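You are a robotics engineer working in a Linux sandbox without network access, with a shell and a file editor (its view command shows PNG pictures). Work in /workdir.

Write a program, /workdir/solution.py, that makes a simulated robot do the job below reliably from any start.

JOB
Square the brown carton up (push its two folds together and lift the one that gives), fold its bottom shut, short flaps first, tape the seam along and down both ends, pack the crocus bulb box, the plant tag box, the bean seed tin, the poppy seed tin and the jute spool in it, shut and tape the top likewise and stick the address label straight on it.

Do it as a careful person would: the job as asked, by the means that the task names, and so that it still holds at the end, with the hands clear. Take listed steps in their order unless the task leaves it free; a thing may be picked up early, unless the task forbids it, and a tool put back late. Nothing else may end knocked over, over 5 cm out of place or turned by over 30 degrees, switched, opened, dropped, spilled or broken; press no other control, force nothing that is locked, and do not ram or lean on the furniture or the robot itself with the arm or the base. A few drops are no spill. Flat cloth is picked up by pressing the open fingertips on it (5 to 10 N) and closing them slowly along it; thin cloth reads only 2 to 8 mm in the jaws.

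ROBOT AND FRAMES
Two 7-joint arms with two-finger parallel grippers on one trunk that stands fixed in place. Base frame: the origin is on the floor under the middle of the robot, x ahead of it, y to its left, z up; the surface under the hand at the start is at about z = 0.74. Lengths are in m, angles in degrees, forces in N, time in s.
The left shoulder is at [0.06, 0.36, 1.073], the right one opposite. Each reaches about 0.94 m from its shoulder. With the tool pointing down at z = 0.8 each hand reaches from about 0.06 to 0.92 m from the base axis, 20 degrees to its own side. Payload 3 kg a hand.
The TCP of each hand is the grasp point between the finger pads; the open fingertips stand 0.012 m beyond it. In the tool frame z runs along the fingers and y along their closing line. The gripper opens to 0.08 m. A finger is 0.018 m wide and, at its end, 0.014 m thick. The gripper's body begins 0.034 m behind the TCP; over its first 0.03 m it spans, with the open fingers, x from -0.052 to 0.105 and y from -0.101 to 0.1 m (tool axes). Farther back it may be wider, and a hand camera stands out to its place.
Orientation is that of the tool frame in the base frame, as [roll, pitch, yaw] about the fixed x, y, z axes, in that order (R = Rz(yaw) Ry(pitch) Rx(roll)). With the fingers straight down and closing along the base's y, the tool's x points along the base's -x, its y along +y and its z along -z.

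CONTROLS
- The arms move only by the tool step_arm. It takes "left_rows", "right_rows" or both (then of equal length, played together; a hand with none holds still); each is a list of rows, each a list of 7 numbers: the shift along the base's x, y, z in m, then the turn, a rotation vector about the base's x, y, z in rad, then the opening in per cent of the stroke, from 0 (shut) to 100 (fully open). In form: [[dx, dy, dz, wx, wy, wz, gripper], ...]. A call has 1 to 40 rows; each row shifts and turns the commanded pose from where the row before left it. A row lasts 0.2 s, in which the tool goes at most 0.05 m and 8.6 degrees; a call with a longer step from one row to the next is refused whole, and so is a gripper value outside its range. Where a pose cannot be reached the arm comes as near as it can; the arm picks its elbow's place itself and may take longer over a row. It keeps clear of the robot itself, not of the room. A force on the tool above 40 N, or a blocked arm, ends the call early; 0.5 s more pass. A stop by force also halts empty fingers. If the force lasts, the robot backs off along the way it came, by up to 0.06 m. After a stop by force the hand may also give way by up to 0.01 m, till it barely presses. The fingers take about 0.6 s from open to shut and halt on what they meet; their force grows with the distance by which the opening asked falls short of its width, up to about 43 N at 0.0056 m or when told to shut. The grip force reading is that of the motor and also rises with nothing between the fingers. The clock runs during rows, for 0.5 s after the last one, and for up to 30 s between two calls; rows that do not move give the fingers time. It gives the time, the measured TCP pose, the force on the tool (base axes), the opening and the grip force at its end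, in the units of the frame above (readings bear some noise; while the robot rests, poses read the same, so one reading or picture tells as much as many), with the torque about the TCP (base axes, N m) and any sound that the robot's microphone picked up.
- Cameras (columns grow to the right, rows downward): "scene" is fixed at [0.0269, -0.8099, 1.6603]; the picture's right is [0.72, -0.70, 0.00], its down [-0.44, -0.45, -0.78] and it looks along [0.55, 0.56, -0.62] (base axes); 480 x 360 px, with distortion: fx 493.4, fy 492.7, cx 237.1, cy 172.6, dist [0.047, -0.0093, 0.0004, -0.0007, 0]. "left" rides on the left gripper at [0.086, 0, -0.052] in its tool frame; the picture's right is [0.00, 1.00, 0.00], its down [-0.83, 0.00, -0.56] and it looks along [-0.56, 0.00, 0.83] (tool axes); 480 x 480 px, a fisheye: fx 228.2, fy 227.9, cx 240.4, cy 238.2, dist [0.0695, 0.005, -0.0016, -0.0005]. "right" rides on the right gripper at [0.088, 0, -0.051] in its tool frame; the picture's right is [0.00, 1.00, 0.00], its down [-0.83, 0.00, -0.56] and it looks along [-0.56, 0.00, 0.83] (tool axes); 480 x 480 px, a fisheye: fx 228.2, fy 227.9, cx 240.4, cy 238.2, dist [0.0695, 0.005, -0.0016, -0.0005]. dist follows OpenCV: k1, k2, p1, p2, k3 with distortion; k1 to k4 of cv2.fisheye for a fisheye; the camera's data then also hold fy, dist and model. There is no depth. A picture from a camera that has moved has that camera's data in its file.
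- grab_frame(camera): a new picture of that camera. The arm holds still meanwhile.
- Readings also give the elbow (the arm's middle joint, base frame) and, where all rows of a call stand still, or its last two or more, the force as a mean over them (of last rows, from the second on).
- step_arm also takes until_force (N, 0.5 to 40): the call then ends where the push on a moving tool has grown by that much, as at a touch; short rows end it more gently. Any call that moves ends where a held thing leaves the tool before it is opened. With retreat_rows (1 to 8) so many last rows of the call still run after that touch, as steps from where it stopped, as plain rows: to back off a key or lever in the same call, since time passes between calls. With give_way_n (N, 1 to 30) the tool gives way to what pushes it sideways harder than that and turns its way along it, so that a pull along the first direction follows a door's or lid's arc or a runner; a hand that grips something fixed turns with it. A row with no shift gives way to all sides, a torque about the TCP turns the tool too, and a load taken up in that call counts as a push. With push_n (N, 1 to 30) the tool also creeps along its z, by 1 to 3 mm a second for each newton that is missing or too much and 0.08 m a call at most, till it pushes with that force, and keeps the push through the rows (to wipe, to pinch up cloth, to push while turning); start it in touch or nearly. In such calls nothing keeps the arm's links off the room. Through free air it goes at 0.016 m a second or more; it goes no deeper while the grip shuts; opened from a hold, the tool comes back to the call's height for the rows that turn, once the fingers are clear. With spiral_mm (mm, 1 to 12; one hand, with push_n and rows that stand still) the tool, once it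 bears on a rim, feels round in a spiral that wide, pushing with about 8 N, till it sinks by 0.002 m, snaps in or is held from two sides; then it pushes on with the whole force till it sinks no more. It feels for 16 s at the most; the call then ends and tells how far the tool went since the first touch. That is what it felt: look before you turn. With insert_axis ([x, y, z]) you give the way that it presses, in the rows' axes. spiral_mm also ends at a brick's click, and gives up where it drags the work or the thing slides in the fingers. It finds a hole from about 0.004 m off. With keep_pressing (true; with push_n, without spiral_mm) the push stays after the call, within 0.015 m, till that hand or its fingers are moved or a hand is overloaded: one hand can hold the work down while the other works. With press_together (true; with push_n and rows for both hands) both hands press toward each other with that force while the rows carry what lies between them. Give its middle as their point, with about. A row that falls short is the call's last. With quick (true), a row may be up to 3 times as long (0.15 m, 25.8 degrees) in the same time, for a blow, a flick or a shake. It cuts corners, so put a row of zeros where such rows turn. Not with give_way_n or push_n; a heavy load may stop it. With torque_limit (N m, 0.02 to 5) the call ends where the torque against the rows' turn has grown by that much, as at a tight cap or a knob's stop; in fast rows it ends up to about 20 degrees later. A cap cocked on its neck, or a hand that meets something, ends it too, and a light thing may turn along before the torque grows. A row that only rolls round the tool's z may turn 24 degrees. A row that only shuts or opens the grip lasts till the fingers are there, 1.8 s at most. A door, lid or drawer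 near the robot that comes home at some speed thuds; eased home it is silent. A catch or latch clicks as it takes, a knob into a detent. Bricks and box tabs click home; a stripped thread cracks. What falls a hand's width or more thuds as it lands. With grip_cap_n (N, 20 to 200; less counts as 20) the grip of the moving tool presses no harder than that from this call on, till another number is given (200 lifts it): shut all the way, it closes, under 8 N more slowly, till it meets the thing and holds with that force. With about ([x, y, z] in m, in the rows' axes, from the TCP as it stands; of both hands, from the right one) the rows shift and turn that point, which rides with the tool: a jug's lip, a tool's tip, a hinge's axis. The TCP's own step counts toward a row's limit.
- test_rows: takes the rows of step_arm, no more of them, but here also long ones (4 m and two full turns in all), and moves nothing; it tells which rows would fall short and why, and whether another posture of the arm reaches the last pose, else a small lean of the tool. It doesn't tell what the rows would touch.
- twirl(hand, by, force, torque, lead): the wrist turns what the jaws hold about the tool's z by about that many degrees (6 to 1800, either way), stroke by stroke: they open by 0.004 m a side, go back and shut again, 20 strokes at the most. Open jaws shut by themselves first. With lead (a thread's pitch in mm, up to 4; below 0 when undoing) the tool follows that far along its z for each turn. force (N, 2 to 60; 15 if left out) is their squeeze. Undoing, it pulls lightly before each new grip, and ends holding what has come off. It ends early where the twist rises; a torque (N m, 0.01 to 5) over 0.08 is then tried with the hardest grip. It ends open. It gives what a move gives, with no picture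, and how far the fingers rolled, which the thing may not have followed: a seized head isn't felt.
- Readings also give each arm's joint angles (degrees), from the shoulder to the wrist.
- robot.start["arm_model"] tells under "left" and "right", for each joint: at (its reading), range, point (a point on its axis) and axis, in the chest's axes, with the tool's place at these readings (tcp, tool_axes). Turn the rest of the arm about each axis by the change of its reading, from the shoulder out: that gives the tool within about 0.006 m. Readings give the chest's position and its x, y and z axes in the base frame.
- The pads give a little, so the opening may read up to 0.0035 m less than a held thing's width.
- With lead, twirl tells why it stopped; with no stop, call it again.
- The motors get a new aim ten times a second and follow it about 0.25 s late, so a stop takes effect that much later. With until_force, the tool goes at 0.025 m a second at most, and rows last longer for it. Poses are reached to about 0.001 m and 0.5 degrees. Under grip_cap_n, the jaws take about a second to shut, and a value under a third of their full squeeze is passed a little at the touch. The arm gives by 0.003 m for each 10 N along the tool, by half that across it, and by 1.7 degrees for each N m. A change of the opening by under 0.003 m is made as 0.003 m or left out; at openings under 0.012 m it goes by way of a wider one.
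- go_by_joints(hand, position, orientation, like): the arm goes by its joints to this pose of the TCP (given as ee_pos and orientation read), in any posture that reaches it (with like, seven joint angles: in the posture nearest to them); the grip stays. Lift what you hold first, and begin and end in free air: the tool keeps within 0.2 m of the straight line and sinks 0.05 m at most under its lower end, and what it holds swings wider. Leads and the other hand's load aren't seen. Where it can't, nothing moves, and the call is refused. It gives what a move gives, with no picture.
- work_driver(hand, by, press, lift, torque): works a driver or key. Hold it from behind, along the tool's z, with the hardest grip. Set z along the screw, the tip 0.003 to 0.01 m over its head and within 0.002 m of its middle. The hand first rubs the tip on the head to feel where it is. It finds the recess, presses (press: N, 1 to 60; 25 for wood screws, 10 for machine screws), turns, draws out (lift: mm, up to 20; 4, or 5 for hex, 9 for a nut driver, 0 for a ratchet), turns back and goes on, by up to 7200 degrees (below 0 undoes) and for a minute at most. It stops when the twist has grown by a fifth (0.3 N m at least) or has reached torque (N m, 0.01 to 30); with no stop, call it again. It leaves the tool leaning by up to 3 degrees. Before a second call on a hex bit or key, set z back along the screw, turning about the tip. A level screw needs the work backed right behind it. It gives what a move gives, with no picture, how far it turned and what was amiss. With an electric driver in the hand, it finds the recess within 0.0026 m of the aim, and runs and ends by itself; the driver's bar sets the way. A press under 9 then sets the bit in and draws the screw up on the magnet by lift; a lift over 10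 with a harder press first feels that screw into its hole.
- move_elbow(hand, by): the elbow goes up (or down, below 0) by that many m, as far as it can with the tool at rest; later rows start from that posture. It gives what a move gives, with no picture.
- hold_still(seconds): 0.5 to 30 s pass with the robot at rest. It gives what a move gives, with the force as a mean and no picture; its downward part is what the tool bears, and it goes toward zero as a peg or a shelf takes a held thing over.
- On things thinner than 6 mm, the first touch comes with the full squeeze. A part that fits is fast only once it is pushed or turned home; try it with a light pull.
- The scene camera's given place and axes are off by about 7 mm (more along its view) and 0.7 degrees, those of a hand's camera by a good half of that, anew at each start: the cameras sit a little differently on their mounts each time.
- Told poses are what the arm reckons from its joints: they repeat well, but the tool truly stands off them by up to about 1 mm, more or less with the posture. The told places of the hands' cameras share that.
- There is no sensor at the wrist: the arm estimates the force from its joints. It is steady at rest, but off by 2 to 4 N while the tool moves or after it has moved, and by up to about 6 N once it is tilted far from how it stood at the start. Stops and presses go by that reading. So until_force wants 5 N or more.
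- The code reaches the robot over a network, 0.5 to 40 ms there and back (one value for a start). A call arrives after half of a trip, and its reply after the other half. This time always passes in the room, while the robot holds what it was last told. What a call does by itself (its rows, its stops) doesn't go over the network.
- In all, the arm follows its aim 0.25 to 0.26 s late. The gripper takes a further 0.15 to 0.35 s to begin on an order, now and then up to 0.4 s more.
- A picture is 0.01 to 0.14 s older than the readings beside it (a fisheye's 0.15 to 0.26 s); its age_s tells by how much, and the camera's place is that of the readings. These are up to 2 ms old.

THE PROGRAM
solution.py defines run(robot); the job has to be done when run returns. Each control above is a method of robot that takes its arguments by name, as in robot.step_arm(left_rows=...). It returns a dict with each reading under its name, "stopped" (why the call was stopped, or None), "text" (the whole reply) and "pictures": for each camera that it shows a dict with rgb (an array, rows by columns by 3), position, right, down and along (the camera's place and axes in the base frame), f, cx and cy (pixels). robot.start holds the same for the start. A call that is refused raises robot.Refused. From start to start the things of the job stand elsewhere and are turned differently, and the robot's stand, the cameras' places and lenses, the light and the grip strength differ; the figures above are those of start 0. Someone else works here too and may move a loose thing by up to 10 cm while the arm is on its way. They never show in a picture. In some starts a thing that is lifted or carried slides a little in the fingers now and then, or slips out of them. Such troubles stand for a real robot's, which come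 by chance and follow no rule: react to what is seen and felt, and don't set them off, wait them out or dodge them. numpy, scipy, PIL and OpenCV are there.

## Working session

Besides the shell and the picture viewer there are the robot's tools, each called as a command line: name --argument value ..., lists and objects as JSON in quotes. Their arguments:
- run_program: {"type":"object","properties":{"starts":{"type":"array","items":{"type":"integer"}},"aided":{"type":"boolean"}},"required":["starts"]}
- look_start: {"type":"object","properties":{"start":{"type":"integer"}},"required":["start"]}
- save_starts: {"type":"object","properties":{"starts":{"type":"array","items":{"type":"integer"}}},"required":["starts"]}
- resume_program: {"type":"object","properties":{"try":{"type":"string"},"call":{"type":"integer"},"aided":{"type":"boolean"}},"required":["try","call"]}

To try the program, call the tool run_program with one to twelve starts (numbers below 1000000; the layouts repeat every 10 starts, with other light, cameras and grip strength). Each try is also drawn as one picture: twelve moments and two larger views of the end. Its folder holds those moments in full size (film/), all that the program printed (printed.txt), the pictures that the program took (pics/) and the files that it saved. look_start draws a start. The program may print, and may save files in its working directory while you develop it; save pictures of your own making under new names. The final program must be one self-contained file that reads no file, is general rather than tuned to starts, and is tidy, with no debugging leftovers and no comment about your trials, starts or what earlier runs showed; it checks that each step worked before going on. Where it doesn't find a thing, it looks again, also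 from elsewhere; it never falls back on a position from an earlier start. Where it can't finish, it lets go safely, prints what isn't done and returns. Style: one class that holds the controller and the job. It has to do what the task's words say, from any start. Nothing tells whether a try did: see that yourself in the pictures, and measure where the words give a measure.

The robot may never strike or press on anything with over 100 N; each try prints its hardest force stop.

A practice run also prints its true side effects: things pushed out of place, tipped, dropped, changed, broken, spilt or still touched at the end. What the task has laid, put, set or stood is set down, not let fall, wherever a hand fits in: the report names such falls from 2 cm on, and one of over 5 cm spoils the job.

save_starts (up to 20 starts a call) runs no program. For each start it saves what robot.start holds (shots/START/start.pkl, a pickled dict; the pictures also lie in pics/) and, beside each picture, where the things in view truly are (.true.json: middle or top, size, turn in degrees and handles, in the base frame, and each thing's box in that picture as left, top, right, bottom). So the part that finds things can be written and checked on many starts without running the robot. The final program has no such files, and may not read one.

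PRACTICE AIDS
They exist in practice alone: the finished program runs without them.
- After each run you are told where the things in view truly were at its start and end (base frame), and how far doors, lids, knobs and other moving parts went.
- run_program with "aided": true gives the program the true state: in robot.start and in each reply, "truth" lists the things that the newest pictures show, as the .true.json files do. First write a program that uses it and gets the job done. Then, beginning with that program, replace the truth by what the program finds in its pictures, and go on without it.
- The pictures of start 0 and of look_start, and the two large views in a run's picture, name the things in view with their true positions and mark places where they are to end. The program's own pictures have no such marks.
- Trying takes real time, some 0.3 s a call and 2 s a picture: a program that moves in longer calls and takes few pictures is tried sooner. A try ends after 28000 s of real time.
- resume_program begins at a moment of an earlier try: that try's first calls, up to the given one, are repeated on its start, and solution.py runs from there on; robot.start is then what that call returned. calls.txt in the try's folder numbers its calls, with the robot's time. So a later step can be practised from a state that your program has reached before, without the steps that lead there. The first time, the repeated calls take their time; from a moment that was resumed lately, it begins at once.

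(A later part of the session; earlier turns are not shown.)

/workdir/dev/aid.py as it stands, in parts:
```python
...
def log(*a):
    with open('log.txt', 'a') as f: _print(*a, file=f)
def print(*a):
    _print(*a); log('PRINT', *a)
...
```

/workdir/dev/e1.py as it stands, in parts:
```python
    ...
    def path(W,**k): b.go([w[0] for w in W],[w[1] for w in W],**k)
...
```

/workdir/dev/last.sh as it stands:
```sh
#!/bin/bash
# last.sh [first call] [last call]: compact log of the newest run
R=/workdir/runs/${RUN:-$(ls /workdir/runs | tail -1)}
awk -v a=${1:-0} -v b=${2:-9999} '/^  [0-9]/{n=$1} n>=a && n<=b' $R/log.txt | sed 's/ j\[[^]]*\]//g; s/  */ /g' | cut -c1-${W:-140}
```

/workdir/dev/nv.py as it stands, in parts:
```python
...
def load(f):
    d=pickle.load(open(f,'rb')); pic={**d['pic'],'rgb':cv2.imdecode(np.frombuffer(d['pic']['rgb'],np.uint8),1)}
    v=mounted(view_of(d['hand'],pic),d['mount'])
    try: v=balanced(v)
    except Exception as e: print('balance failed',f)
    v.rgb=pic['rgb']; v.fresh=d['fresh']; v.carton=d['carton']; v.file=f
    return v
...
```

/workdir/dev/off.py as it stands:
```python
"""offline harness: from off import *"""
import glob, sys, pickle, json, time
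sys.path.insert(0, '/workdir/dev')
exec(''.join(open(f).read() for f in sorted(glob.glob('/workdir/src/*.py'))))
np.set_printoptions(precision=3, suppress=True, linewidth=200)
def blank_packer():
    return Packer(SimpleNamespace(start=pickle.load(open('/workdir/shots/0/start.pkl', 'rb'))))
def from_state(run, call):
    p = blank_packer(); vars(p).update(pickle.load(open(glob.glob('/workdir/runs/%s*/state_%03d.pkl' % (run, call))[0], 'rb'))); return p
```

View /workdir/runs/086_start32/film.png

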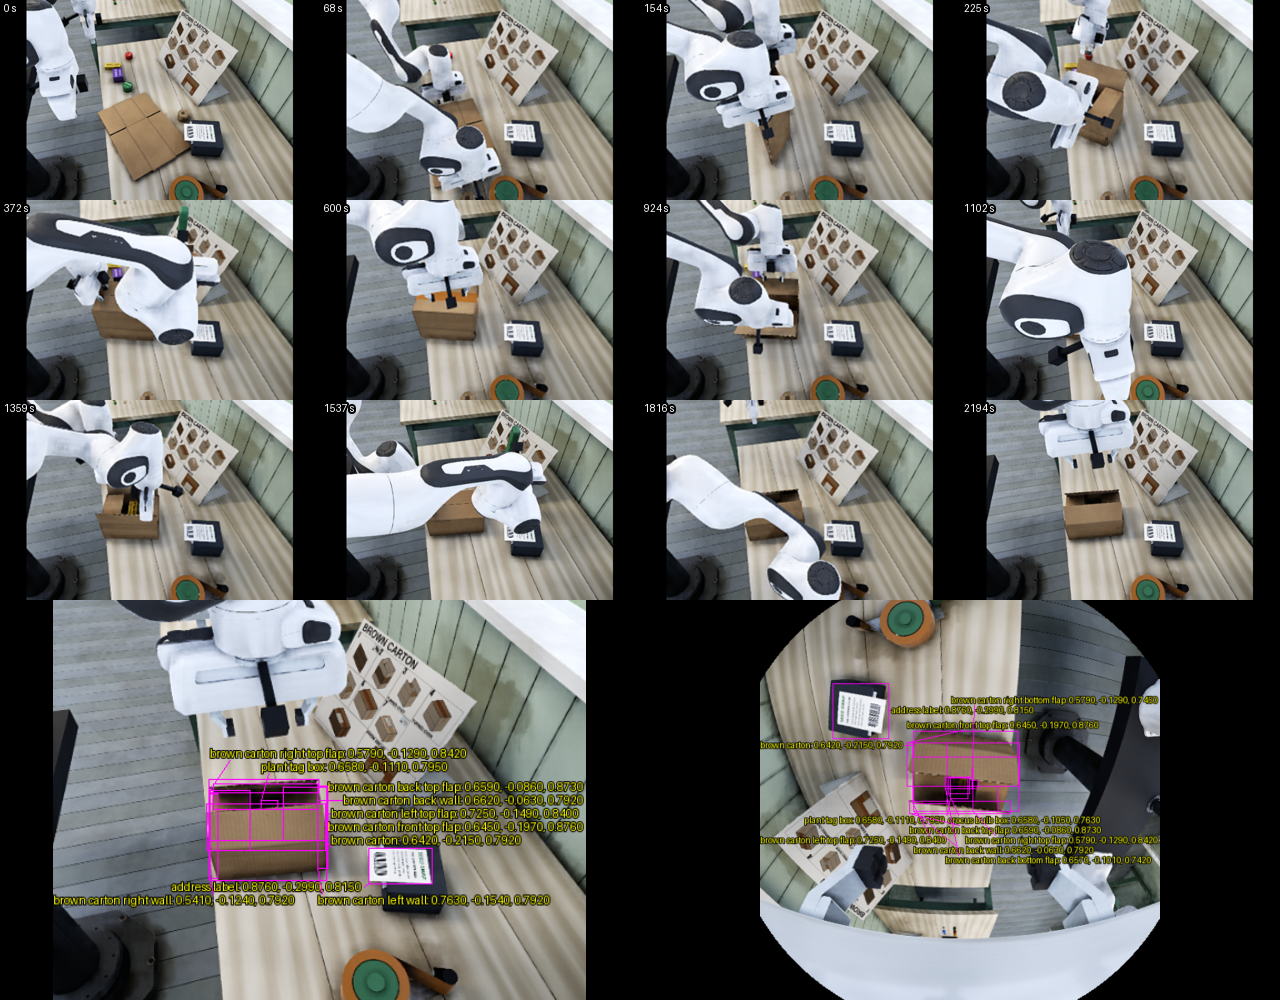

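```bash
cd /workdir; RUN=086_start32 W=125 dev/last.sh 139 196; grep 'tape_shares' runs/086_start3*/log.txt | cut -c10-70
```

```text
 140 tape_seam:1290 t347 l [547,-113,1013] F[-2,0,0] w43.7/0 
 141 tape_seam:1291 t351 l [547,-114,933] F[-3,-2,17] w42.8/0 
 142 reach_for_gun:1204 t354 r [711,-535,940] F[-2,-1,1] w79.5/0 
SEE 143 gun (0.712,-0.536,21) m0.77 err 1,0,0 0s
 144 reach_for_gun:1207 t355 r [711,-536,831] F[0,1,0] w79.5/0 
SEE 145 fitted gun m0.92 d2 0s
 146 reach_for_gun:1212 t356 r [708,-537,812] F[0,-1,2] w55.7/0 
 147 approach:790 t358 r [708,-537,771] F[-1,0,1] w55.7/0 
 148 take_gun:1219 t360 r [708,-537,771] F[-1,0,1] w27.7/0 
 149 take_gun:1220 t361 r [718,-533,772] F[-3,-1,1] w27.7/0 
 150 take:795 t362 r [718,-533,772] F[-2,-1,4] w22.1/21 
 152 tape_seam:1294 t364 r [718,-534,810] F[0,-1,-4] w22.1/21 
 153 tape_seam:1295 t372 r [793,-226,1144] F[1,-1,-2] w22.1/21 
 154 tape_seam:1295 t374 r [814,-211,1136] F[1,-1,-3] w22.1/21 
SEE 155 alike 0.966 0s
 156 tape_seam:1299 t376 r [802,-207,1034] F[-1,-2,-1] w22.1/21 
 157 press:1281 t378 r [779,-200,1035] F[4,-3,-2] w22.1/21 
 158 press:1281 t378 r [777,-200,1035] F[4,-3,-2] w22.4/21 
 159 press:1281 t379 r [775,-199,1035] F[3,-4,-2] w22.4/21 
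 160 press:1281 t380 r [773,-199,1035] F[3,-3,-2] w22.7/21 
 161 tape_seam:1301 t383 r [772,-197,1086] F[3,-3,-3] w22.7/21 !! ['heard: rip']
 162 tape_seam:1302 t387 r [706,-173,1098] F[2,-2,0] w22.4/21 !! ['heard: rip']
 163 tape_seam:1304 t390 r [642,-150,1100] F[2,0,5] w23.0/21 !! ['heard: rip']
 164 tape_seam:1305 t391 l [547,-113,964] F[-1,0,-3] w43.7/0 
 165 tape_seam:1306 t392 l [597,28,983] F[-2,1,1] w43.7/0 
 166 hold_aside:1259 t397 l [652,-83,953] F[-1,1,0] w71.7/0 
 167 hold_aside:1260 t398 l [652,-83,933] F[-8,1,18] w71.7/0 
 168 tape_seam:1308 t405 r [394,-61,1024] F[0,-2,1] w23.0/22 !! ['heard: rip, rip, rip, rip']
 169 tape_seam:1309 t408 r [376,-54,1011] F[0,0,-3] w22.1/21 
 170 press:1281 t408 r [381,-55,1011] F[0,0,-2] w22.1/21 
 171 press:1281 t409 r [383,-56,1010] F[-3,1,-2] w22.1/21 
 172 press:1281 t410 r [386,-58,1011] F[-3,0,-2] w22.7/21 !! ['heard: rip']
 173 tape_seam:1312 t413 r [387,-57,967] F[-3,-1,0] w22.7/21 
 174 tape_seam:1314 t416 r [432,-74,1011] F[0,-1,-2] w23.0/20 
 175 tape_seam:1314 t417 r [444,-78,1018] F[-1,-1,-1] w23.0/21 
 176 tape_seam:1314 t419 r [455,-81,1026] F[-7,2,4] w23.0/21 
 177 tape_seam:1314 t420 r [470,-86,1032] F[-8,0,6] w24.1/21 
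 178 tape_seam:1317 t422 r [441,-76,1030] F[0,-2,-2] w24.1/21 
 179 tape_seam:1318 t424 r [460,-84,1149] F[0,-2,-2] w24.1/21 
 180 let_go_aside:1263 t425 l [653,-82,952] F[-2,0,-1] w71.7/0 
 181 let_go_aside:1264 t430 l [640,219,1059] F[-1,-1,1] w79.8/0 
 182 tape_seam:1321 t430 r [461,-84,1148] F[-2,-2,-1] w24.1/21 
 183 put_down:860 t432 r [460,-84,1179] F[0,-1,-3] w24.1/21 !! ['heard: snap']
 184 put_down:861 t439 r [712,-533,809] F[0,-1,-2] w22.1/21 
 185 put_down:862 t441 r [712,-534,774] F[-2,0,5] w22.1/21 
 186 put_down:863 t444 r [711,-534,774] F[-1,0,1] w33.9/0 
 187 put_down:865 t446 r [710,-534,979] F[-1,0,1] w33.9/0 
SEE 188 gun (0.711,-0.535,21) m0.78 err 1,-0,0 0s
 189 see_carton:936 t448 l [640,219,1059] F[-2,2,0] w79.8/0 | r [710,-534,1040] F[0,0,0] w33.9/0 
 190 see_carton:939 t451 l [631,-23,1130] F[-3,2,2] w79.8/0 | r [631,-263,1130] F[1,-1,0] w80.1/0 
SEE 192 carton (0.632,-0.143,-20) up sh89 f[90, 90, 90, 90] m0.83 err -1,-0,-1,-1,-0,-0,-0,-1 DOUBT 16s
STEP check_seam call 192
 193 see_tape:951 t470 l [490,-93,997] F[-2,0,0] w79.8/0 | r [754,-218,1007] F[-1,-1,0] w80.1/0 
SEE 195 tape_shares [0.889 0.296] 0s
 196 see_carton:936 t471 l [490,-93,997] F[-2,0,0] w79.8/0 | r [754,-218,1007] F[-1,-1,0] w80.1/0 
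start30/log.txt:SEE 144 tape_shares [0.953 1.   ] 0s
start30/log.txt:SEE 144 tape_shares [1. 1.] 0s
start30/log.txt:SEE 385 tape_shares [0.977 1.   ] 0s
start30/log.txt:SEE 385 tape_shares [1. 1.] 0s
start31/log.txt:SEE 208 tape_shares [0.91 1.  ] 0s
start31/log.txt:SEE 208 tape_shares [1. 1.] 0s
start31/log.txt:SEE 413 tape_shares [0.959 1.   ] 0s
start31/log.txt:SEE 413 tape_shares [1. 1.] 0s
start32/log.txt:SEE 195 tape_shares [0.889 0.296] 0s
start32/log.txt:SEE 255 tape_shares [0.894 0.276] 0s
start32/log.txt:SEE 314 tape_shares [0.892 0.275] 0s
start32/log.txt:SEE 374 tape_shares [0.887 1.   ] 0s
start32/log.txt:SEE 374 tape_shares [1. 1.] 0s
start33/log.txt:SEE 262 tape_shares [0.409 0.002] 0s
start33/log.txt:SEE 317 tape_shares [0.918 1.   ] 0s
start33/log.txt:SEE 317 tape_shares [1. 1.] 0s
start33/log.txt:SEE 585 tape_shares [0.962 1.   ] 0s
start33/log.txt:SEE 585 tape_shares [1. 1.] 0s
start34/log.txt:SEE 169 tape_shares [0.906 1.   ] 0s
start34/log.txt:SEE 169 tape_shares [1. 1.] 0s
start34/log.txt:SEE 422 tape_shares [0.961 1.   ] 0s
start34/log.txt:SEE 422 tape_shares [1. 1.] 0s
start35/log.txt:SEE 161 tape_shares [0.96 1.  ] 0s
start35/log.txt:SEE 161 tape_shares [1. 1.] 0s
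start36/log.txt:SEE 164 tape_shares [0.976 1.   ] 0s
start36/log.txt:SEE 164 tape_shares [1. 1.] 0s
start36/log.txt:SEE 371 tape_shares [0.975 1.   ] 0s
start36/log.txt:SEE 371 tape_shares [1. 1.] 0s
start37/log.txt:SEE 154 tape_shares [0.931 1.   ] 0s
start37/log.txt:SEE 154 tape_shares [1. 1.] 0s
start38/log.txt:SEE 160 tape_shares [0.851 1.   ] 0s
start38/log.txt:SEE 160 tape_shares [1. 1.] 0s
start38/log.txt:SEE 461 tape_shares [0.915 1.   ] 0s
start38/log.txt:SEE 461 tape_shares [1. 1.] 0s
start39/log.txt:SEE 143 tape_shares [0.955 1.   ] 0s
start39/log.txt:SEE 143 tape_shares [0.981 1.   ] 0s
start39/log.txt:SEE 449 tape_shares [0.965 1.   ] 0s
start39/log.txt:SEE 449 tape_shares [0.988 1.   ] 0s
```

```bash
cd /workdir; for k in 0 1 2 3 4 5 6 7 8 9; do echo -n "3$k: "; grep -m1 -E 'take:795.*w22' runs/086_start3$k/log.txt | sed 's/.*w22/w22/; s/ j.*//' | tr '\n' ' '; grep alike runs/086_start3$k/log.txt | awk '{printf "%s ", $4}'; echo; done;  RUN=086_start32 W=125 dev/last.sh 653 686
```

```text
30: w22.0/42 0.972 0.964 
31: w22.0/43 0.959 0.972 
32: w22.1/22 0.966 0.706 0.764 0.762 0.782 0.684 0.725 0.789 0.797 0.841 0.771 
33: w22.0/23 0.661 0.919 0.708 0.887 
34: w22.1/32 0.853 0.97 
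35: w22.1/26 0.876 
36: w22.1/29 0.937 0.935 
37: w22.1/23 0.824 
38: w22.1/25 0.929 0.376 0.873 
39: w22.0/35 0.9 0.91 
 654 tape_seam:1294 t1408 r [717,-533,811] F[1,0,-5] w22.1/21 
 655 tape_seam:1295 t1417 r [827,-199,1062] F[0,-1,-3] w22.1/21 
 656 tape_seam:1295 t1419 r [827,-199,1063] F[0,-1,-3] w22.1/20 
SEE 657 alike 0.782 0s
 658 tape_seam:1299 t1420 r [813,-195,966] F[0,-2,-2] w22.1/20 
 659 press:1281 t1422 r [791,-189,967] F[4,-2,-1] w22.1/21 
 660 press:1281 t1423 r [788,-188,968] F[5,-2,-2] w22.4/21 
 661 press:1281 t1424 r [786,-187,967] F[6,-2,-1] w22.7/21 
 662 tape_seam:1301 t1426 r [786,-188,1014] F[3,-2,-2] w22.7/21 
 663 tape_seam:1302 t1431 r [716,-166,1025] F[3,-3,1] w22.1/21 
 664 tape_seam:1304 t1433 r [652,-146,1027] F[2,-2,7] w22.1/21 
 665 tape_seam:1305 t1435 l [554,-117,889] F[-1,-4,-2] w80.1/0 
 666 tape_seam:1306 t1436 l [597,28,910] F[-2,0,-1] w80.1/0 
 667 hold_aside:1259 t1440 l [660,-79,880] F[0,6,1] w72.0/0 
 668 hold_aside:1260 t1442 l [657,-81,859] F[-6,4,19] w72.0/0 
 669 tape_seam:1308 t1448 r [398,-72,952] F[0,-2,1] w22.4/21 
 670 tape_seam:1309 t1450 r [378,-66,937] F[0,-1,-3] w22.1/22 
 671 press:1281 t1451 r [383,-67,937] F[-3,-1,-3] w22.1/22 
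 672 press:1281 t1452 r [385,-67,938] F[-4,0,-3] w22.4/21 
 673 press:1281 t1453 r [387,-68,938] F[-3,0,-3] w22.7/21 
 674 tape_seam:1312 t1455 r [387,-68,900] F[-4,0,-3] w22.7/21 
 675 tape_seam:1314 t1459 r [430,-81,945] F[-10,1,-3] w22.7/21 
 676 tape_seam:1314 t1460 r [443,-84,952] F[-12,2,0] w22.7/21 
 677 tape_seam:1314 t1461 r [457,-88,958] F[-10,1,0] w23.0/21 
 678 tape_seam:1314 t1463 r [474,-94,963] F[0,-1,-3] w22.1/21 
 679 tape_seam:1317 t1464 r [445,-86,963] F[1,-1,-3] w22.1/21 
 680 tape_seam:1318 t1466 r [465,-92,1075] F[1,-1,-4] w22.1/21 
 681 let_go_aside:1263 t1467 l [658,-80,880] F[-1,3,-4] w72.0/0 
 682 let_go_aside:1264 t1472 l [638,219,1060] F[-3,1,-1] w80.1/0 
 683 tape_seam:1321 t1473 r [464,-91,1099] F[2,-2,-3] w22.1/21 
 684 put_down:860 t1474 r [465,-92,1129] F[0,-2,-5] w22.1/21 
 685 put_down:861 t1481 r [710,-534,810] F[0,-1,-2] w22.1/21 
 686 put_down:862 t1483 r [711,-534,775] F[-4,2,7] w22.1/20 
```

```bash
cd /workdir; cat dev/nv.py dev/pk.py; ls runs/086_start32/ | grep tape_seam | tr '\n' ' '; python3 - <<'E'
import pickle,glob
for f in sorted(glob.glob('/workdir/runs/086_start32/see_*_tape_seam_right.pkl'))[:4]:
    d=pickle.load(open(f,'rb')); print(f[-28:], d['fresh'].get('green tape gun'))
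E
```

```text
"""new-format views offline"""
from off import *
import os
def load(f):
    d=pickle.load(open(f,'rb')); pic={**d['pic'],'rgb':cv2.imdecode(np.frombuffer(d['pic']['rgb'],np.uint8),1)}
    v=mounted(view_of(d['hand'],pic),d['mount'])
    try: v=balanced(v)
    except Exception as e: print('balance failed',f)
    v.rgb=pic['rgb']; v.fresh=d['fresh']; v.carton=d['carton']; v.file=f
    return v
def views(run,call):
    return [load(f) for f in sorted(glob.glob('/workdir/runs/%s/see_%03d_*.pkl'%(run,call)))]
def proj(v,P):
    l=(P-v.place)@v.turn; r=np.hypot(l[:,0],l[:,1])+1e-9; a=np.arctan2(r,l[:,2]); b=a*np.polyval([*v.dist[::-1],1],a**2)/r
    return np.column_stack([l[:,0]*b*v.focal[0]+v.centre[0],l[:,1]*b*v.focal[1]+v.centre[1]])
def overlay(v,parts=(),col=(0,255,0),im=None):
    im=np.ascontiguousarray(v.rgb[...,::-1]).copy() if im is None else im
    for p in parts:
        ed=[(i,j) for i in range(8) for j in range(i) if bin(i^j).count('1')==1] if len(p)==8 else [(i,i//18*18+(i+1)%18) for i in range(len(p))]
        for i,j in ed:
            q=proj(v,np.linspace(p[i],p[j],6)); cv2.polylines(im,[np.int32(q*16)],False,col,1,cv2.LINE_AA,4)
    return im
def save(ims,cols=3,sc=1):
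    ims=[cv2.resize(i,None,fx=sc,fy=sc,interpolation=cv2.INTER_AREA) for i in ims]
    h=max(i.shape[0] for i in ims); w=max(i.shape[1] for i in ims); out=np.zeros((h*-(-len(ims)//cols),w*cols,3),np.uint8)
    for k,i in enumerate(ims): out[k//cols*h:k//cols*h+i.shape[0],k%cols*w:k%cols*w+i.shape[1]]=i if i.ndim==3 else i[...,None]
    cv2.imwrite('/workdir/v/m.png',out)
src_aid=open('/workdir/dev/aid.py').read(); exec(src_aid[src_aid.index('def truth_carton'):src_aid.index('P = None')])
"""pk.py cols files... -> v/m.png from see_*.pkl (or png)"""
import sys,pickle,cv2,numpy as np,os
cols=int(sys.argv[1]); sc=float(os.environ.get('S',1)); ims=[]
for f in sys.argv[2:]:
    if f.endswith('pkl'): im=cv2.imdecode(np.frombuffer(pickle.load(open(f,'rb'))['pic']['rgb'],np.uint8),1)[...,::-1].copy()
    else: im=cv2.imread(f)
    im=cv2.resize(im,None,fx=sc,fy=sc,interpolation=cv2.INTER_AREA)
    cv2.putText(im,os.path.basename(f)[:30],(3,12),0,0.4,(0,255,255),1); ims.append(im)
h=max(i.shape[0] for i in ims); w=max(i.shape[1] for i in ims)
out=np.zeros((h*-(-len(ims)//cols),w*cols,3),np.uint8)
for k,i in enumerate(ims): out[k//cols*h:k//cols*h+i.shape[0],k%cols*w:k%cols*w+i.shape[1]]=i
cv2.imwrite('/workdir/v/m.png',out)
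see_117_tape_seam_right.pkl see_151_tape_seam_right.pkl see_155_tape_seam_right.pkl see_211_tape_seam_right.pkl see_215_tape_seam_right.pkl see_271_tape_seam_right.pkl see_275_tape_seam_right.pkl see_330_tape_seam_right.pkl see_334_tape_seam_right.pkl see_653_tape_seam_right.pkl see_657_tape_seam_right.pkl see_705_tape_seam_right.pkl see_708_tape_seam_right.pkl see_753_tape_seam_right.pkl see_756_tape_seam_right.pkl see_804_tape_seam_right.pkl see_808_tape_seam_right.pkl see_858_tape_seam_right.pkl see_861_tape_seam_right.pkl see_911_tape_seam_right.pkl see_914_tape_seam_right.pkl see_963_tape_seam_right.pkl see_966_tape_seam_right.pkl /see_117_tape_seam_right.pkl {'name': 'green tape gun', 'centre': [0.733, -0.507, 0.769], 'size': [0.307, 0.125, 0.058], 'yaw': 21.0, 'tilt': 0, 'foot_top_z': [0.74, 0.798], 'handles': [[0.652, -0.557, 0.769]]}
/see_151_tape_seam_right.pkl {'name': 'green tape gun', 'centre': [0.737, -0.507, 0.769], 'size': [0.307, 0.125, 0.058], 'yaw': 21.0, 'tilt': 0, 'foot_top_z': [0.74, 0.798], 'handles': [[0.657, -0.557, 0.769]]}
/see_155_tape_seam_right.pkl {'name': 'green tape gun', 'centre': [0.829, -0.213, 1.107], 'size': [0.307, 0.125, 0.058], 'yaw': 154.0, 'tilt': 91, 'foot_top_z': [0.949, 1.266], 'handles': [[0.82, -0.211, 1.202]]}
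/see_211_tape_seam_right.pkl {'name': 'green tape gun', 'centre': [0.738, -0.506, 0.769], 'size': [0.307, 0.125, 0.058], 'yaw': 21.0, 'tilt': 0, 'foot_top_z': [0.74, 0.798], 'handles': [[0.657, -0.555, 0.769]]}
```

```bash
cd /workdir; python3 - <<'E'
import pickle,glob,numpy as np
from scipy.spatial.transform import Rotation
import sys; sys.path.insert(0,'dev')
from nv import *
CAM=np.array([0.088,0,-0.051]); CR=np.array([[0,1,0],[-0.829,0,-0.559],[-0.559,0,0.829]]).T
for k in (32,33,37,38,35,30):
  for f in sorted(glob.glob('/workdir/runs/086_start%d/see_*_tape_seam_right.pkl'%k)):
    d=pickle.load(open(f,'rb')); e=d['fresh'].get('green tape gun'); p=d['pic']
    Rc=np.column_stack([p[x] for x in ('right','down','along')]); R=Rc@CR.T; P=np.array(p['position'])-R@CAM
    if not e: print(k,f[-28:-20],'none'); continue
    c=(np.array(e['centre'])-P)@R; h=(np.array(e['handles'][0])-P)@R; w=c-h
    print(k,f[-27:-20],'down' if R[2,2]<-0.9 else 'side','c',np.round(c*1000),'h',np.round(h*1000),'droop %.1f'%np.degrees(np.arctan2(w[2],-w[0])),'twist %.1f'%np.degrees(np.arctan2(w[1],-w[0])))
E
python3 dev/pk.py 4 runs/086_start32/see_{653,657,708,861}_tape_seam_right.pkl
```

```text
32 see_117 down c [-27.  18.   4.] h [67. -0.  4.] droop 0.3 twist 10.9
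32 see_151 down c [-26.  17.   4.] h [66. -0.  3.] droop 0.6 twist 10.8
32 see_155 side c [-26.  18.   4.] h [68.  0.  3.] droop 0.8 twist 10.3
32 see_211 down c [-27.  17.   4.] h [66.  1.  3.] droop 0.2 twist 9.7
32 see_215 side c [-26.  18.  10.] h [66.  0. -7.] droop 10.7 twist 10.7
32 see_271 down c [-27.  17.   4.] h [67.  1.  3.] droop 0.5 twist 9.9
32 see_275 side c [-25.  17.   9.] h [67.  0. -6.] droop 9.4 twist 10.7
32 see_330 down c [-27.  17.   4.] h [67.  1.  4.] droop 0.3 twist 9.8
32 see_334 side c [-26.  17.   9.] h [67.  0. -6.] droop 9.3 twist 10.5
32 see_653 down c [-26.  18.   4.] h [67.  1.  3.] droop 0.7 twist 10.3
32 see_657 side c [-25.  18.  10.] h [67.  1. -5.] droop 9.0 twist 10.6
32 see_705 down c [-27.  17.   3.] h [67. -0.  3.] droop 0.4 twist 10.7
32 see_708 side c [-26.  18.  10.] h [66. -0. -9.] droop 11.8 twist 10.9
32 see_753 down c [-27.  17.   4.] h [67.  0.  3.] droop 0.5 twist 10.2
32 see_756 side c [-25.  18.  10.] h [66.  0. -8.] droop 10.9 twist 10.6
32 see_804 down c [-26.  17.   4.] h [67.  1.  3.] droop 0.5 twist 9.8
32 see_808 side c [-25.  18.  10.] h [68.  0. -5.] droop 8.9 twist 10.8
32 see_858 down c [-27.  18.   4.] h [67.  1.  3.] droop 0.6 twist 10.1
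32 see_861 side c [-25.  18.   9.] h [67.  0. -5.] droop 9.0 twist 10.9
32 see_911 down c [-26.  18.   4.] h [67.  1.  3.] droop 0.6 twist 10.3
32 see_914 side c [-26.  18.   8.] h [68.  1. -3.] droop 6.3 twist 10.4
32 see_963 down c [-27.  17.   4.] h [67.  1.  4.] droop 0.2 twist 9.3
32 see_966 side c [-25.  18.   9.] h [67.  1. -5.] droop 8.9 twist 10.2
33 see_140 down c [-26.  17.   4.] h [68. -0.  3.] droop 0.6 twist 10.3
33 see_143 side c [-25.  17.   8.] h [67.  1. -6.] droop 9.1 twist 10.3
33 see_175 down c [-26.  17.   4.] h [68.  0.  3.] droop 0.8 twist 10.0
33 see_178 side c [-26.  18.   5.] h [68. -0.  1.] droop 2.4 twist 11.0
33 see_278 down c [-26.  16.   4.] h [67.  0.  3.] droop 0.6 twist 9.9
33 see_281 side c [-25.  18.   8.] h [67.  0. -6.] droop 8.6 twist 10.9
33 see_543 down c [-26.  16.   4.] h [68.  0.  3.] droop 0.6 twist 9.7
33 see_546 side c [-26.  17.   5.] h [67.  0. -0.] droop 3.3 twist 10.6
37 see_111 down c [-25.  18.   4.] h [69.  3.  3.] droop 0.6 twist 9.1
37 see_114 side c [-25.  17.   8.] h [67. -0. -1.] droop 5.5 twist 10.3
37 see_371 down c [-26.  19.   4.] h [68.  2.  3.] droop 0.6 twist 9.9
38 see_119 down c [-25.  17.   4.] h [69. -0.  4.] droop 0.2 twist 10.4
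38 see_122 side c [-26.  17.   4.] h [68. -1.  1.] droop 2.0 twist 10.9
38 see_388 down c [-25.  17.   3.] h [68. -1.  3.] droop 0.2 twist 10.5
38 see_391 side c [-25.  17.   7.] h [67. -1. -7.] droop 8.9 twist 11.3
38 see_423 down c [-25.  16.   5.] h [70.  0.  4.] droop 0.7 twist 9.5
38 see_426 side c [-25.  17.   5.] h [68. -1.  1.] droop 2.1 twist 11.0
35 see_119 down c [-24.  17.   4.] h [69.  1.  3.] droop 0.7 twist 9.4
35 see_122 side c [-26.  17.   5.] h [67. -0.  2.] droop 1.3 twist 10.5
30 see_105 down c [-26.  16.   4.] h [68. -0.  3.] droop 0.9 twist 9.8
30 see_109 side c [-25.  18.   4.] h [69.  1.  3.] droop 0.9 twist 10.3
30 see_346 down c [-26.  16.   4.] h [68. -1.  3.] droop 0.6 twist 9.8
30 see_350 side c [-26.  18.   4.] h [68.  1.  3.] droop 0.6 twist 10.1
```

View /workdir/v/m.png

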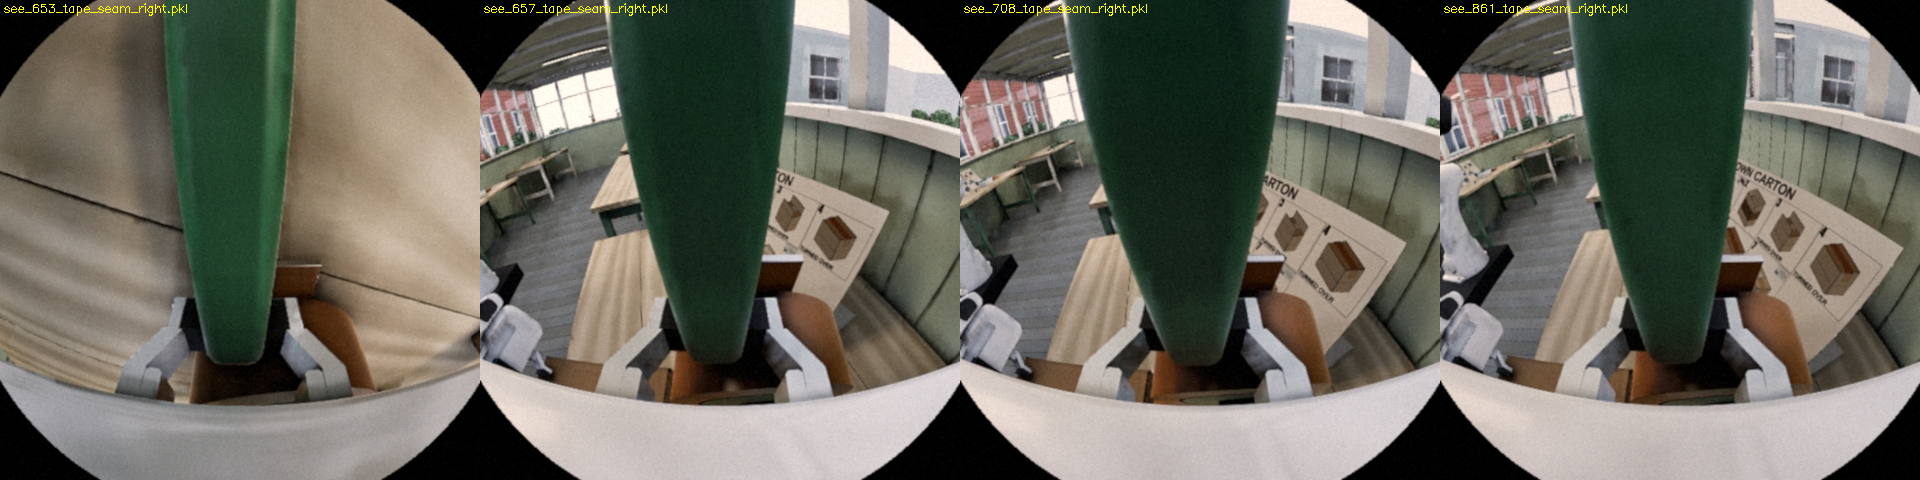

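```bash
cd /workdir; cat > dev/tp.py <<'E'
"""tp.py RUN: one line for each taping pass"""
import sys,re,glob
for d in sorted(glob.glob('/workdir/runs/%s*'%sys.argv[1])):
    out=None
    for l in open(d+'/log.txt'):
        m=re.match(r'  (\d+) (\w+):(\d+) t\d+ r \[(.*?)\] F\[(.*?)\] w([\d.]+)/(\d+)',l)
        if l.startswith('SEE') and (' alike' in l or ' gun_in' in l): out=d[-2:]+' @'+l.split()[1]+' '+' '.join(l.split()[3:-1])+':'
        elif out and m:
            snd='r'*l.count('rip')+'S'*l.count('snap'); F=m[5].split(',')
            if m[2]=='press': out+=' p%s(%s)%s'%(F[0],m[6][1:],snd)
            elif m[2]=='put_down' and not snd: print(out); out=None
            else: out+=' %s/%s%s'%(F[0],F[2],snd) if len(sys.argv)>2 else ' '+(snd or '.')
        elif l.startswith('MISHAP') and out: print(out,'MISHAP'); out=None
        elif 'tape_shares' in l and '[1. 1.]' not in l: print('      ',l.split('shares')[1][:-4])
E
python3 dev/tp.py 086
```

```text
30 @109 0.972: . p7(2.0)r rr . r rrrrr . p0(2.0) p-3(2.0) p-5(2.0)r p-6(2.0) r S . . .
        [0.953 1.   ]
30 @350 0.964: . p8(2.0)r r r r rrrrr . p-1(2.0) p-3(2.0)r p-4(2.0) p-6(2.1) rr rSS . . .
        [0.977 1.   ]
31 @122 0.959: . p6(2.0) rr r r rrrrr . p0(2.0) p-3(2.0) p-6(2.0)r p-8(2.0) r S . . .
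        [0.91 1.  ]
31 @379 0.972: . p7(2.0)r rr . r rrrrr . p-1(2.0) p-2(2.0)r p-6(2.0) rr rrSSS . . .
        [0.959 1.   ]
32 @155 0.966: . p4(2.1) p4(2.4) p3(2.4) p3(2.7) r r r rrrr . p0(2.1) p-3(2.1) p-3(2.7)r . . . . . . . . S
        [0.889 0.296]
32 @215 0.706: . p4(2.1) p6(2.4) p6(2.7) . . . rrrr . p0(2.1) p-2(2.1) p-3(2.4) p-4(2.7)r . . . . . . S .
        [0.894 0.276]
32 @275 0.764: . p4(2.4) p5(2.7) . . . rrrr . p0(2.1) p-2(2.1) p-3(2.4)r p-2(2.7) . . . . . . . . S
        [0.892 0.275]
32 @334 0.762: . p5(2.4) p6(2.4) p6(2.7) . . . rrrr . p1(2.1) p-3(2.1) p-4(2.4) p-3(2.7)r . . . . . . S .
        [0.887 1.   ]
32 @657 0.782: . p4(2.1) p5(2.4) p6(2.7) . . . . . p-3(2.1) p-4(2.4) p-3(2.7) . . . . . . . .
32 @708 0.684: MISHAP
32 @756 0.725: . p5(2.4) p5(2.4) p5(3.0) . . . . . p-2(2.4) p-4(2.7) p-5(3.0) . r . . . . S .
32 @808 0.789: . p3(2.1) p5(2.1) p6(2.4) p6(2.4) p6(2.7) . . . . . p-17(3.0) . . . . . . . .
32 @861 0.797: . p5(2.4) p4(2.4) p4(3.0) . . . . . p1(2.4) p-3(2.7) p-3(3.2) . . . . . . . .
32 @914 0.841: . p6(2.1) p6(2.4) p6(2.4) p6(2.7) . . . . . p-1(2.1) p-5(2.4) p-5(2.7) . r . . . . S .
32 @966 0.771: . p4(2.4) p4(2.7) . . . . . p-4(2.1) . r S . . .
33 @143 0.661: MISHAP
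33 @178 0.919: . p2(2.2) p2(2.4) p1(2.6) rr r r rr . p-3(2.0) p-4(2.0) p-6(2.0) . . . S . . .
        [0.409 0.002]
33 @281 0.708: . p2(2.2) p2(2.2) p2(2.4) . . . rrrr . p-2(2.2) p-4(2.2) p-7(2.2)r r S . . .
        [0.918 1.   ]
33 @546 0.887: . p1(2.2)r p0(2.4) p0(2.6) r r r rrr . p-4(2.0) p-8(2.0) p-10(2.4)r p-7(3.0) rrS . . S . . .
        [0.962 1.   ]
34 @134 0.853: . p5(2.1) rr r r rrrrr . p-1(2.1) p-1(2.1) p-4(2.1)r p-7(2.1) rr S . . .
        [0.906 1.   ]
34 @386 0.97: . p4(2.1)r r r r rrrr . p-2(2.1) p-3(2.1) p-6(2.1)r p-8(2.1) p-9(2.1) rrrS S . . .
        [0.961 1.   ]
35 @122 0.876: . p2(2.1) p3(2.1) rr r r rrrr . p-2(2.1) p-6(2.1)r p-7(2.4) p-8(2.7)r r . . . . . S .
        [0.96 1.  ]
36 @126 0.937: . p4(2.1) p4(2.3) rr r r rrrrr . p-2(2.1) p-3(2.1) p-7(2.1)r p-8(2.3) p-7(2.3) rr . S . . .
        [0.976 1.   ]
36 @334 0.935: . p4(2.3)r r r r rrrrr . p-2(2.1) p-4(2.1) p-7(2.1)r p-7(2.1) p-8(2.3) rrS . S . . .
        [0.975 1.   ]
37 @114 0.824: . p3(2.3)r p4(2.5) p4(2.7) r r r rrrr . p-2(2.1) p-2(2.1) p-6(2.3)r p-6(2.7) r . . . . . S .
        [0.931 1.   ]
38 @122 0.929: . p4(2.1) p2(2.2) p3(2.4) p4(2.6) p3(2.6) rr r r rrrr . p-3(2.1) p-5(2.1)r p-6(2.1) r S . . .
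        [0.851 1.   ]
38 @391 0.376: MISHAP
38 @426 0.873: . p3(2.1)r r r r rrrrr . p1(2.1) p-5(2.1) p-5(2.1)r p-5(2.2) r rS . S .
        [0.915 1.   ]
39 @108 0.9: . p3(2.0) rr r r rrrrr . p-4(2.0) p-6(2.0)r p-9(2.0) p-10(2.0) r S . . .
        [0.955 1.   ]
        [0.981 1.   ]
39 @415 0.91: . p4(2.0)r r r r rrrrr . p-2(2.0) p-6(2.0) p-9(2.0)r rr rrSS . S .
        [0.965 1.   ]
        [0.988 1.   ]
```

```bash
cd /workdir; RUN=086_start33 W=110 dev/last.sh 178 204 | grep -v ' l \['; python3 dev/pk.py 4 runs/086_start33/see_262* runs/086_start38/see_391_tape* runs/086_start32/see_195*left*
```

```text
 179 tape_seam:1299 t435 r [799,-206,1033] F[-4,-1,-8] w22.0/23 
 180 press:1281 t437 r [777,-198,1034] F[2,-4,-7] w22.2/23 
 181 press:1281 t438 r [774,-197,1034] F[2,-4,-6] w22.4/23 
 182 press:1281 t439 r [772,-197,1034] F[1,-4,-7] w22.6/23 
 183 tape_seam:1301 t441 r [771,-196,1085] F[1,-2,-7] w22.8/23 !! ['heard: rip, rip']
 184 tape_seam:1302 t446 r [703,-169,1097] F[1,-1,-4] w22.4/23 !! ['heard: rip']
 185 tape_seam:1304 t448 r [639,-145,1100] F[-2,-2,3] w22.6/23 !! ['heard: rip']
 190 tape_seam:1308 t463 r [393,-51,1024] F[-3,-2,-2] w22.8/23 !! ['heard: rip, rip']
 191 tape_seam:1309 t465 r [375,-44,1010] F[-3,-2,-8] w22.0/23 
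 192 press:1281 t466 r [379,-46,1011] F[-3,0,-7] w22.0/23 
 193 press:1281 t467 r [382,-47,1011] F[-4,0,-7] w22.0/23 
 194 press:1281 t467 r [385,-47,1010] F[-6,0,-7] w22.0/23 
 195 tape_seam:1312 t470 r [385,-47,966] F[-7,0,-7] w22.0/22 
 196 tape_seam:1314 t473 r [431,-65,1011] F[-4,-2,-7] w22.2/23 
 197 tape_seam:1314 t475 r [443,-70,1018] F[-5,-2,-7] w22.2/23 
 198 tape_seam:1314 t476 r [454,-73,1026] F[-9,0,-3] w22.2/23 !! ['heard: snap']
 199 tape_seam:1317 t478 r [426,-63,1024] F[-2,-2,-7] w22.2/23 
 200 tape_seam:1318 t480 r [458,-75,1149] F[-3,-1,-8] w22.2/23 
 203 tape_seam:1321 t486 r [459,-75,1148] F[-3,-2,-9] w22.2/23 
 204 put_down:860 t487 r [459,-75,1179] F[-3,-2,-8] w22.2/23 
```

View /workdir/v/m.png

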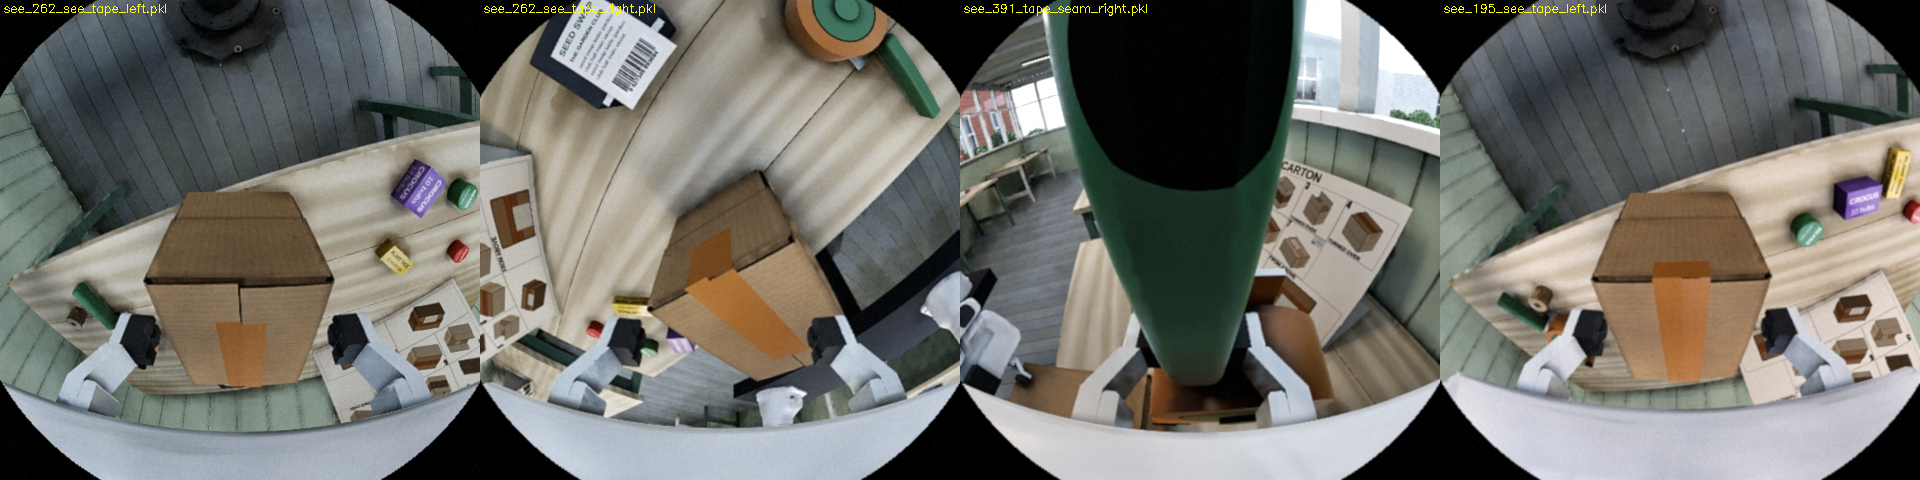

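```bash
cd /workdir; S=0.8 python3 dev/pk.py 4 runs/086_start32/see_{255,374}*left* runs/086_start32/see_374*right* runs/086_start33/see_317*left* runs/086_start3{0/see_385,1/see_413,9/see_449,3/see_585}*left*
```

```text
(no output)
```

View /workdir/v/m.png

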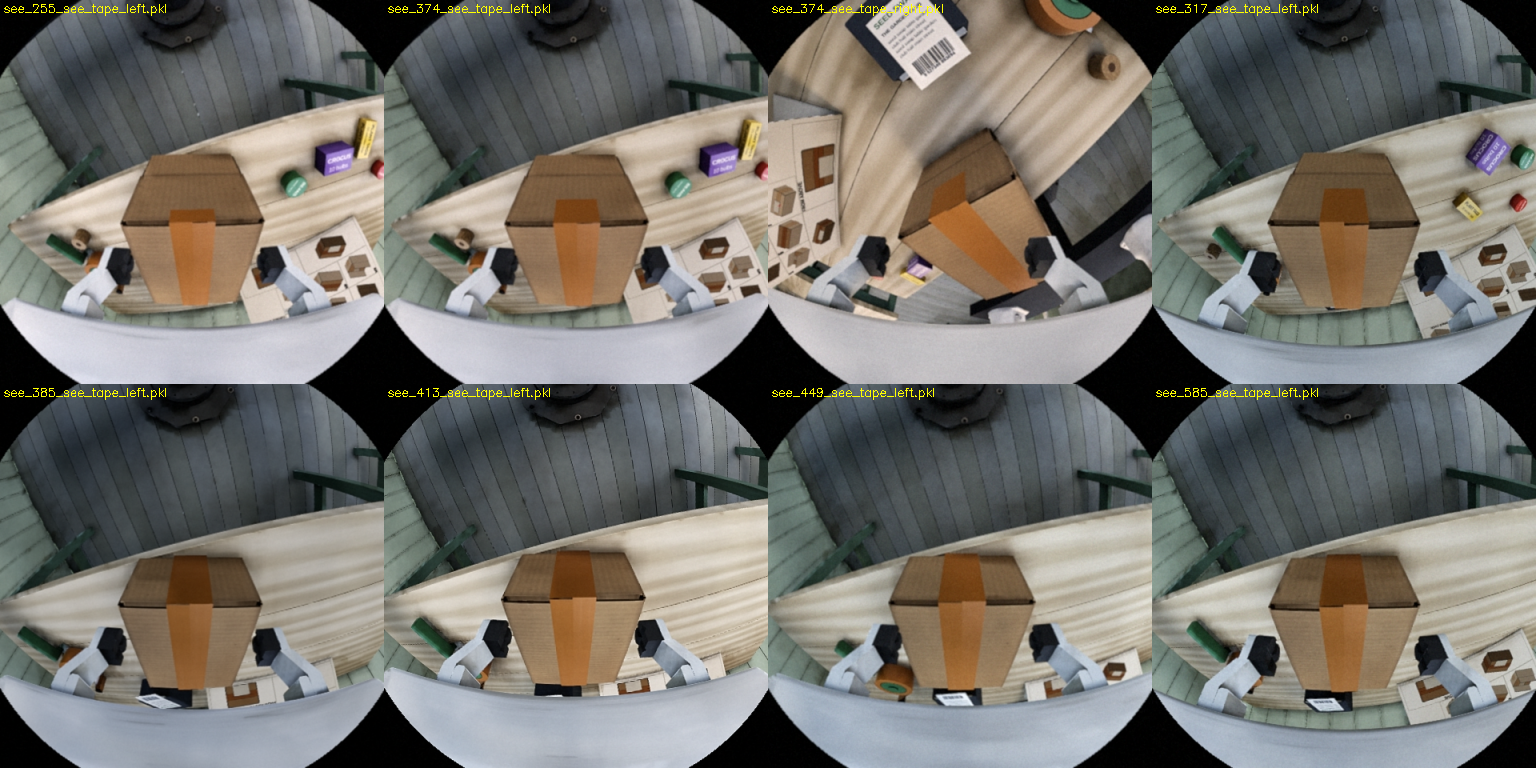

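```bash
cd /workdir; python3 dev/tp.py 086 1 | grep -v '^   ' | grep -v '^32 @[2-9]' | cut -c1-190
```

```text
30 @109 0.972: 1/-4 p7(2.0)r 7/-2rr 2/4 2/5r 0/4rrrrr 1/-4 p0(2.0) p-3(2.0) p-5(2.0)r p-6(2.0) -5/-4r -2/-3S 2/-4 -1/-5 0/-3
30 @350 0.964: 2/-3 p8(2.0)r 7/-2r 2/3r 1/5r 1/4rrrrr 0/-4 p-1(2.0) p-3(2.0)r p-4(2.0) p-6(2.1) -7/-3rr -2/-8rSS 1/-3 0/-4 0/-5
31 @122 0.959: 0/-3 p6(2.0) 5/-3rr 2/4r 0/3r 2/5rrrrr -1/-3 p0(2.0) p-3(2.0) p-6(2.0)r p-8(2.0) -5/-4r -3/-3S 0/-2 -1/-3 -1/-2
31 @379 0.972: -1/-4 p7(2.0)r 5/0rr 2/5 2/6r -1/8rrrrr 0/-1 p-1(2.0) p-2(2.0)r p-6(2.0) -4/-2rr -2/-3rrSSS 2/-3 -1/-3 0/-4
32 @155 0.966: -1/-1 p4(2.1) p4(2.4) p3(2.4) p3(2.7) 3/-3r 2/0r 2/5r 0/1rrrr 0/-3 p0(2.1) p-3(2.1) p-3(2.7)r -3/0 0/-2 -1/-1 -7/4 -8/6 0/-2 0/-2 -2/-1 0/-3S
33 @143 0.661: MISHAP
33 @178 0.919: -4/-8 p2(2.2) p2(2.4) p1(2.6) 1/-7rr 1/-4r -2/3r -3/-2rr -3/-8 p-3(2.0) p-4(2.0) p-6(2.0) -7/-7 -4/-7 -5/-7 -9/-3S -2/-7 -3/-8 -3/-9
33 @281 0.708: -5/-8 p2(2.2) p2(2.2) p2(2.4) -1/-7 0/-4 -3/1 -4/-3rrrr -4/-7 p-2(2.2) p-4(2.2) p-7(2.2)r -6/-8r -4/-8S -3/-8 -3/-8 -4/-9
33 @546 0.887: -3/-7 p1(2.2)r p0(2.4) p0(2.6) 0/-7r 0/-3r -2/0r -4/-2rrr -4/-7 p-4(2.0) p-8(2.0) p-10(2.4)r p-7(3.0) -7/-6rrS -4/-8 -5/-7 -9/-3S -3/-8 -3/-7 -3/-7
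34 @134 0.853: 0/-5 p5(2.1) 5/-6rr 0/3r 0/4r -1/3rrrrr -1/-4 p-1(2.1) p-1(2.1) p-4(2.1)r p-7(2.1) -5/-5rr -2/-5S 0/-4 -2/-5 -1/-5
34 @386 0.97: -2/-4 p4(2.1)r 2/-4r 0/0r 0/3r -1/1rrrr -2/-3 p-2(2.1) p-3(2.1) p-6(2.1)r p-8(2.1) p-9(2.1) -9/-4rrrS -3/-5S 0/-5 -2/-6 -1/-7
35 @122 0.876: -3/-6 p2(2.1) p3(2.1) 3/-5rr 0/0r -1/4r -3/2rrrr -2/-3 p-2(2.1) p-6(2.1)r p-7(2.4) p-8(2.7)r -6/-5r -1/-4 -10/-2 -10/4 -12/7 -3/-4 -2/-5S -2/-5
36 @126 0.937: -2/-5 p4(2.1) p4(2.3) 2/-4rr 3/0r 0/4r -2/2rrrrr -2/-4 p-2(2.1) p-3(2.1) p-7(2.1)r p-8(2.3) p-7(2.3) -6/-3rr -3/-6 -7/-2S 0/-6 -1/-7 -1/-5
36 @334 0.935: 1/-4 p4(2.3)r 4/-5r 1/-1r 1/3r -2/4rrrrr -2/-3 p-2(2.1) p-4(2.1) p-7(2.1)r p-7(2.1) p-8(2.3) -7/-3rrS -1/-4 -4/-6S 0/-5 -2/-6 -2/-5
37 @114 0.824: -2/-8 p3(2.3)r p4(2.5) p4(2.7) 2/-8r 2/-3r 1/2r -1/-1rrrr -1/-6 p-2(2.1) p-2(2.1) p-6(2.3)r p-6(2.7) -5/-7r -3/-9 -6/-6 -9/-3 -11/2 -1/-8 -2/-7S -3/-7
38 @122 0.929: -2/-3 p4(2.1) p2(2.2) p3(2.4) p4(2.6) p3(2.6) 3/-2rr 2/2r -1/5r -1/3rrrr -2/-2 p-3(2.1) p-5(2.1)r p-6(2.1) -4/-2r -1/-2S -1/-1 -2/-1 -3/-2
38 @391 0.376: MISHAP
38 @426 0.873: 0/-2 p3(2.1)r 2/-1r 2/0r 2/4r 0/4rrrrr 0/-3 p1(2.1) p-5(2.1) p-5(2.1)r p-5(2.2) -4/-4r 0/-3rS -2/-3 -1/-2S 0/-4
39 @108 0.9: -2/-6 p3(2.0) 3/-5rr 1/0r -1/2r -2/2rrrrr -3/-6 p-4(2.0) p-6(2.0)r p-9(2.0) p-10(2.0) -8/-4r -3/-6S -2/-6 -2/-6 -4/-5
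39 @415 0.91: -2/-6 p4(2.0)r 2/-4r 1/0r -2/1r -3/1rrrrr -3/-6 p-2(2.0) p-6(2.0) p-9(2.0)r -7/-6rr -3/-7rrSS -3/-5 -3/-7S -2/-6
```

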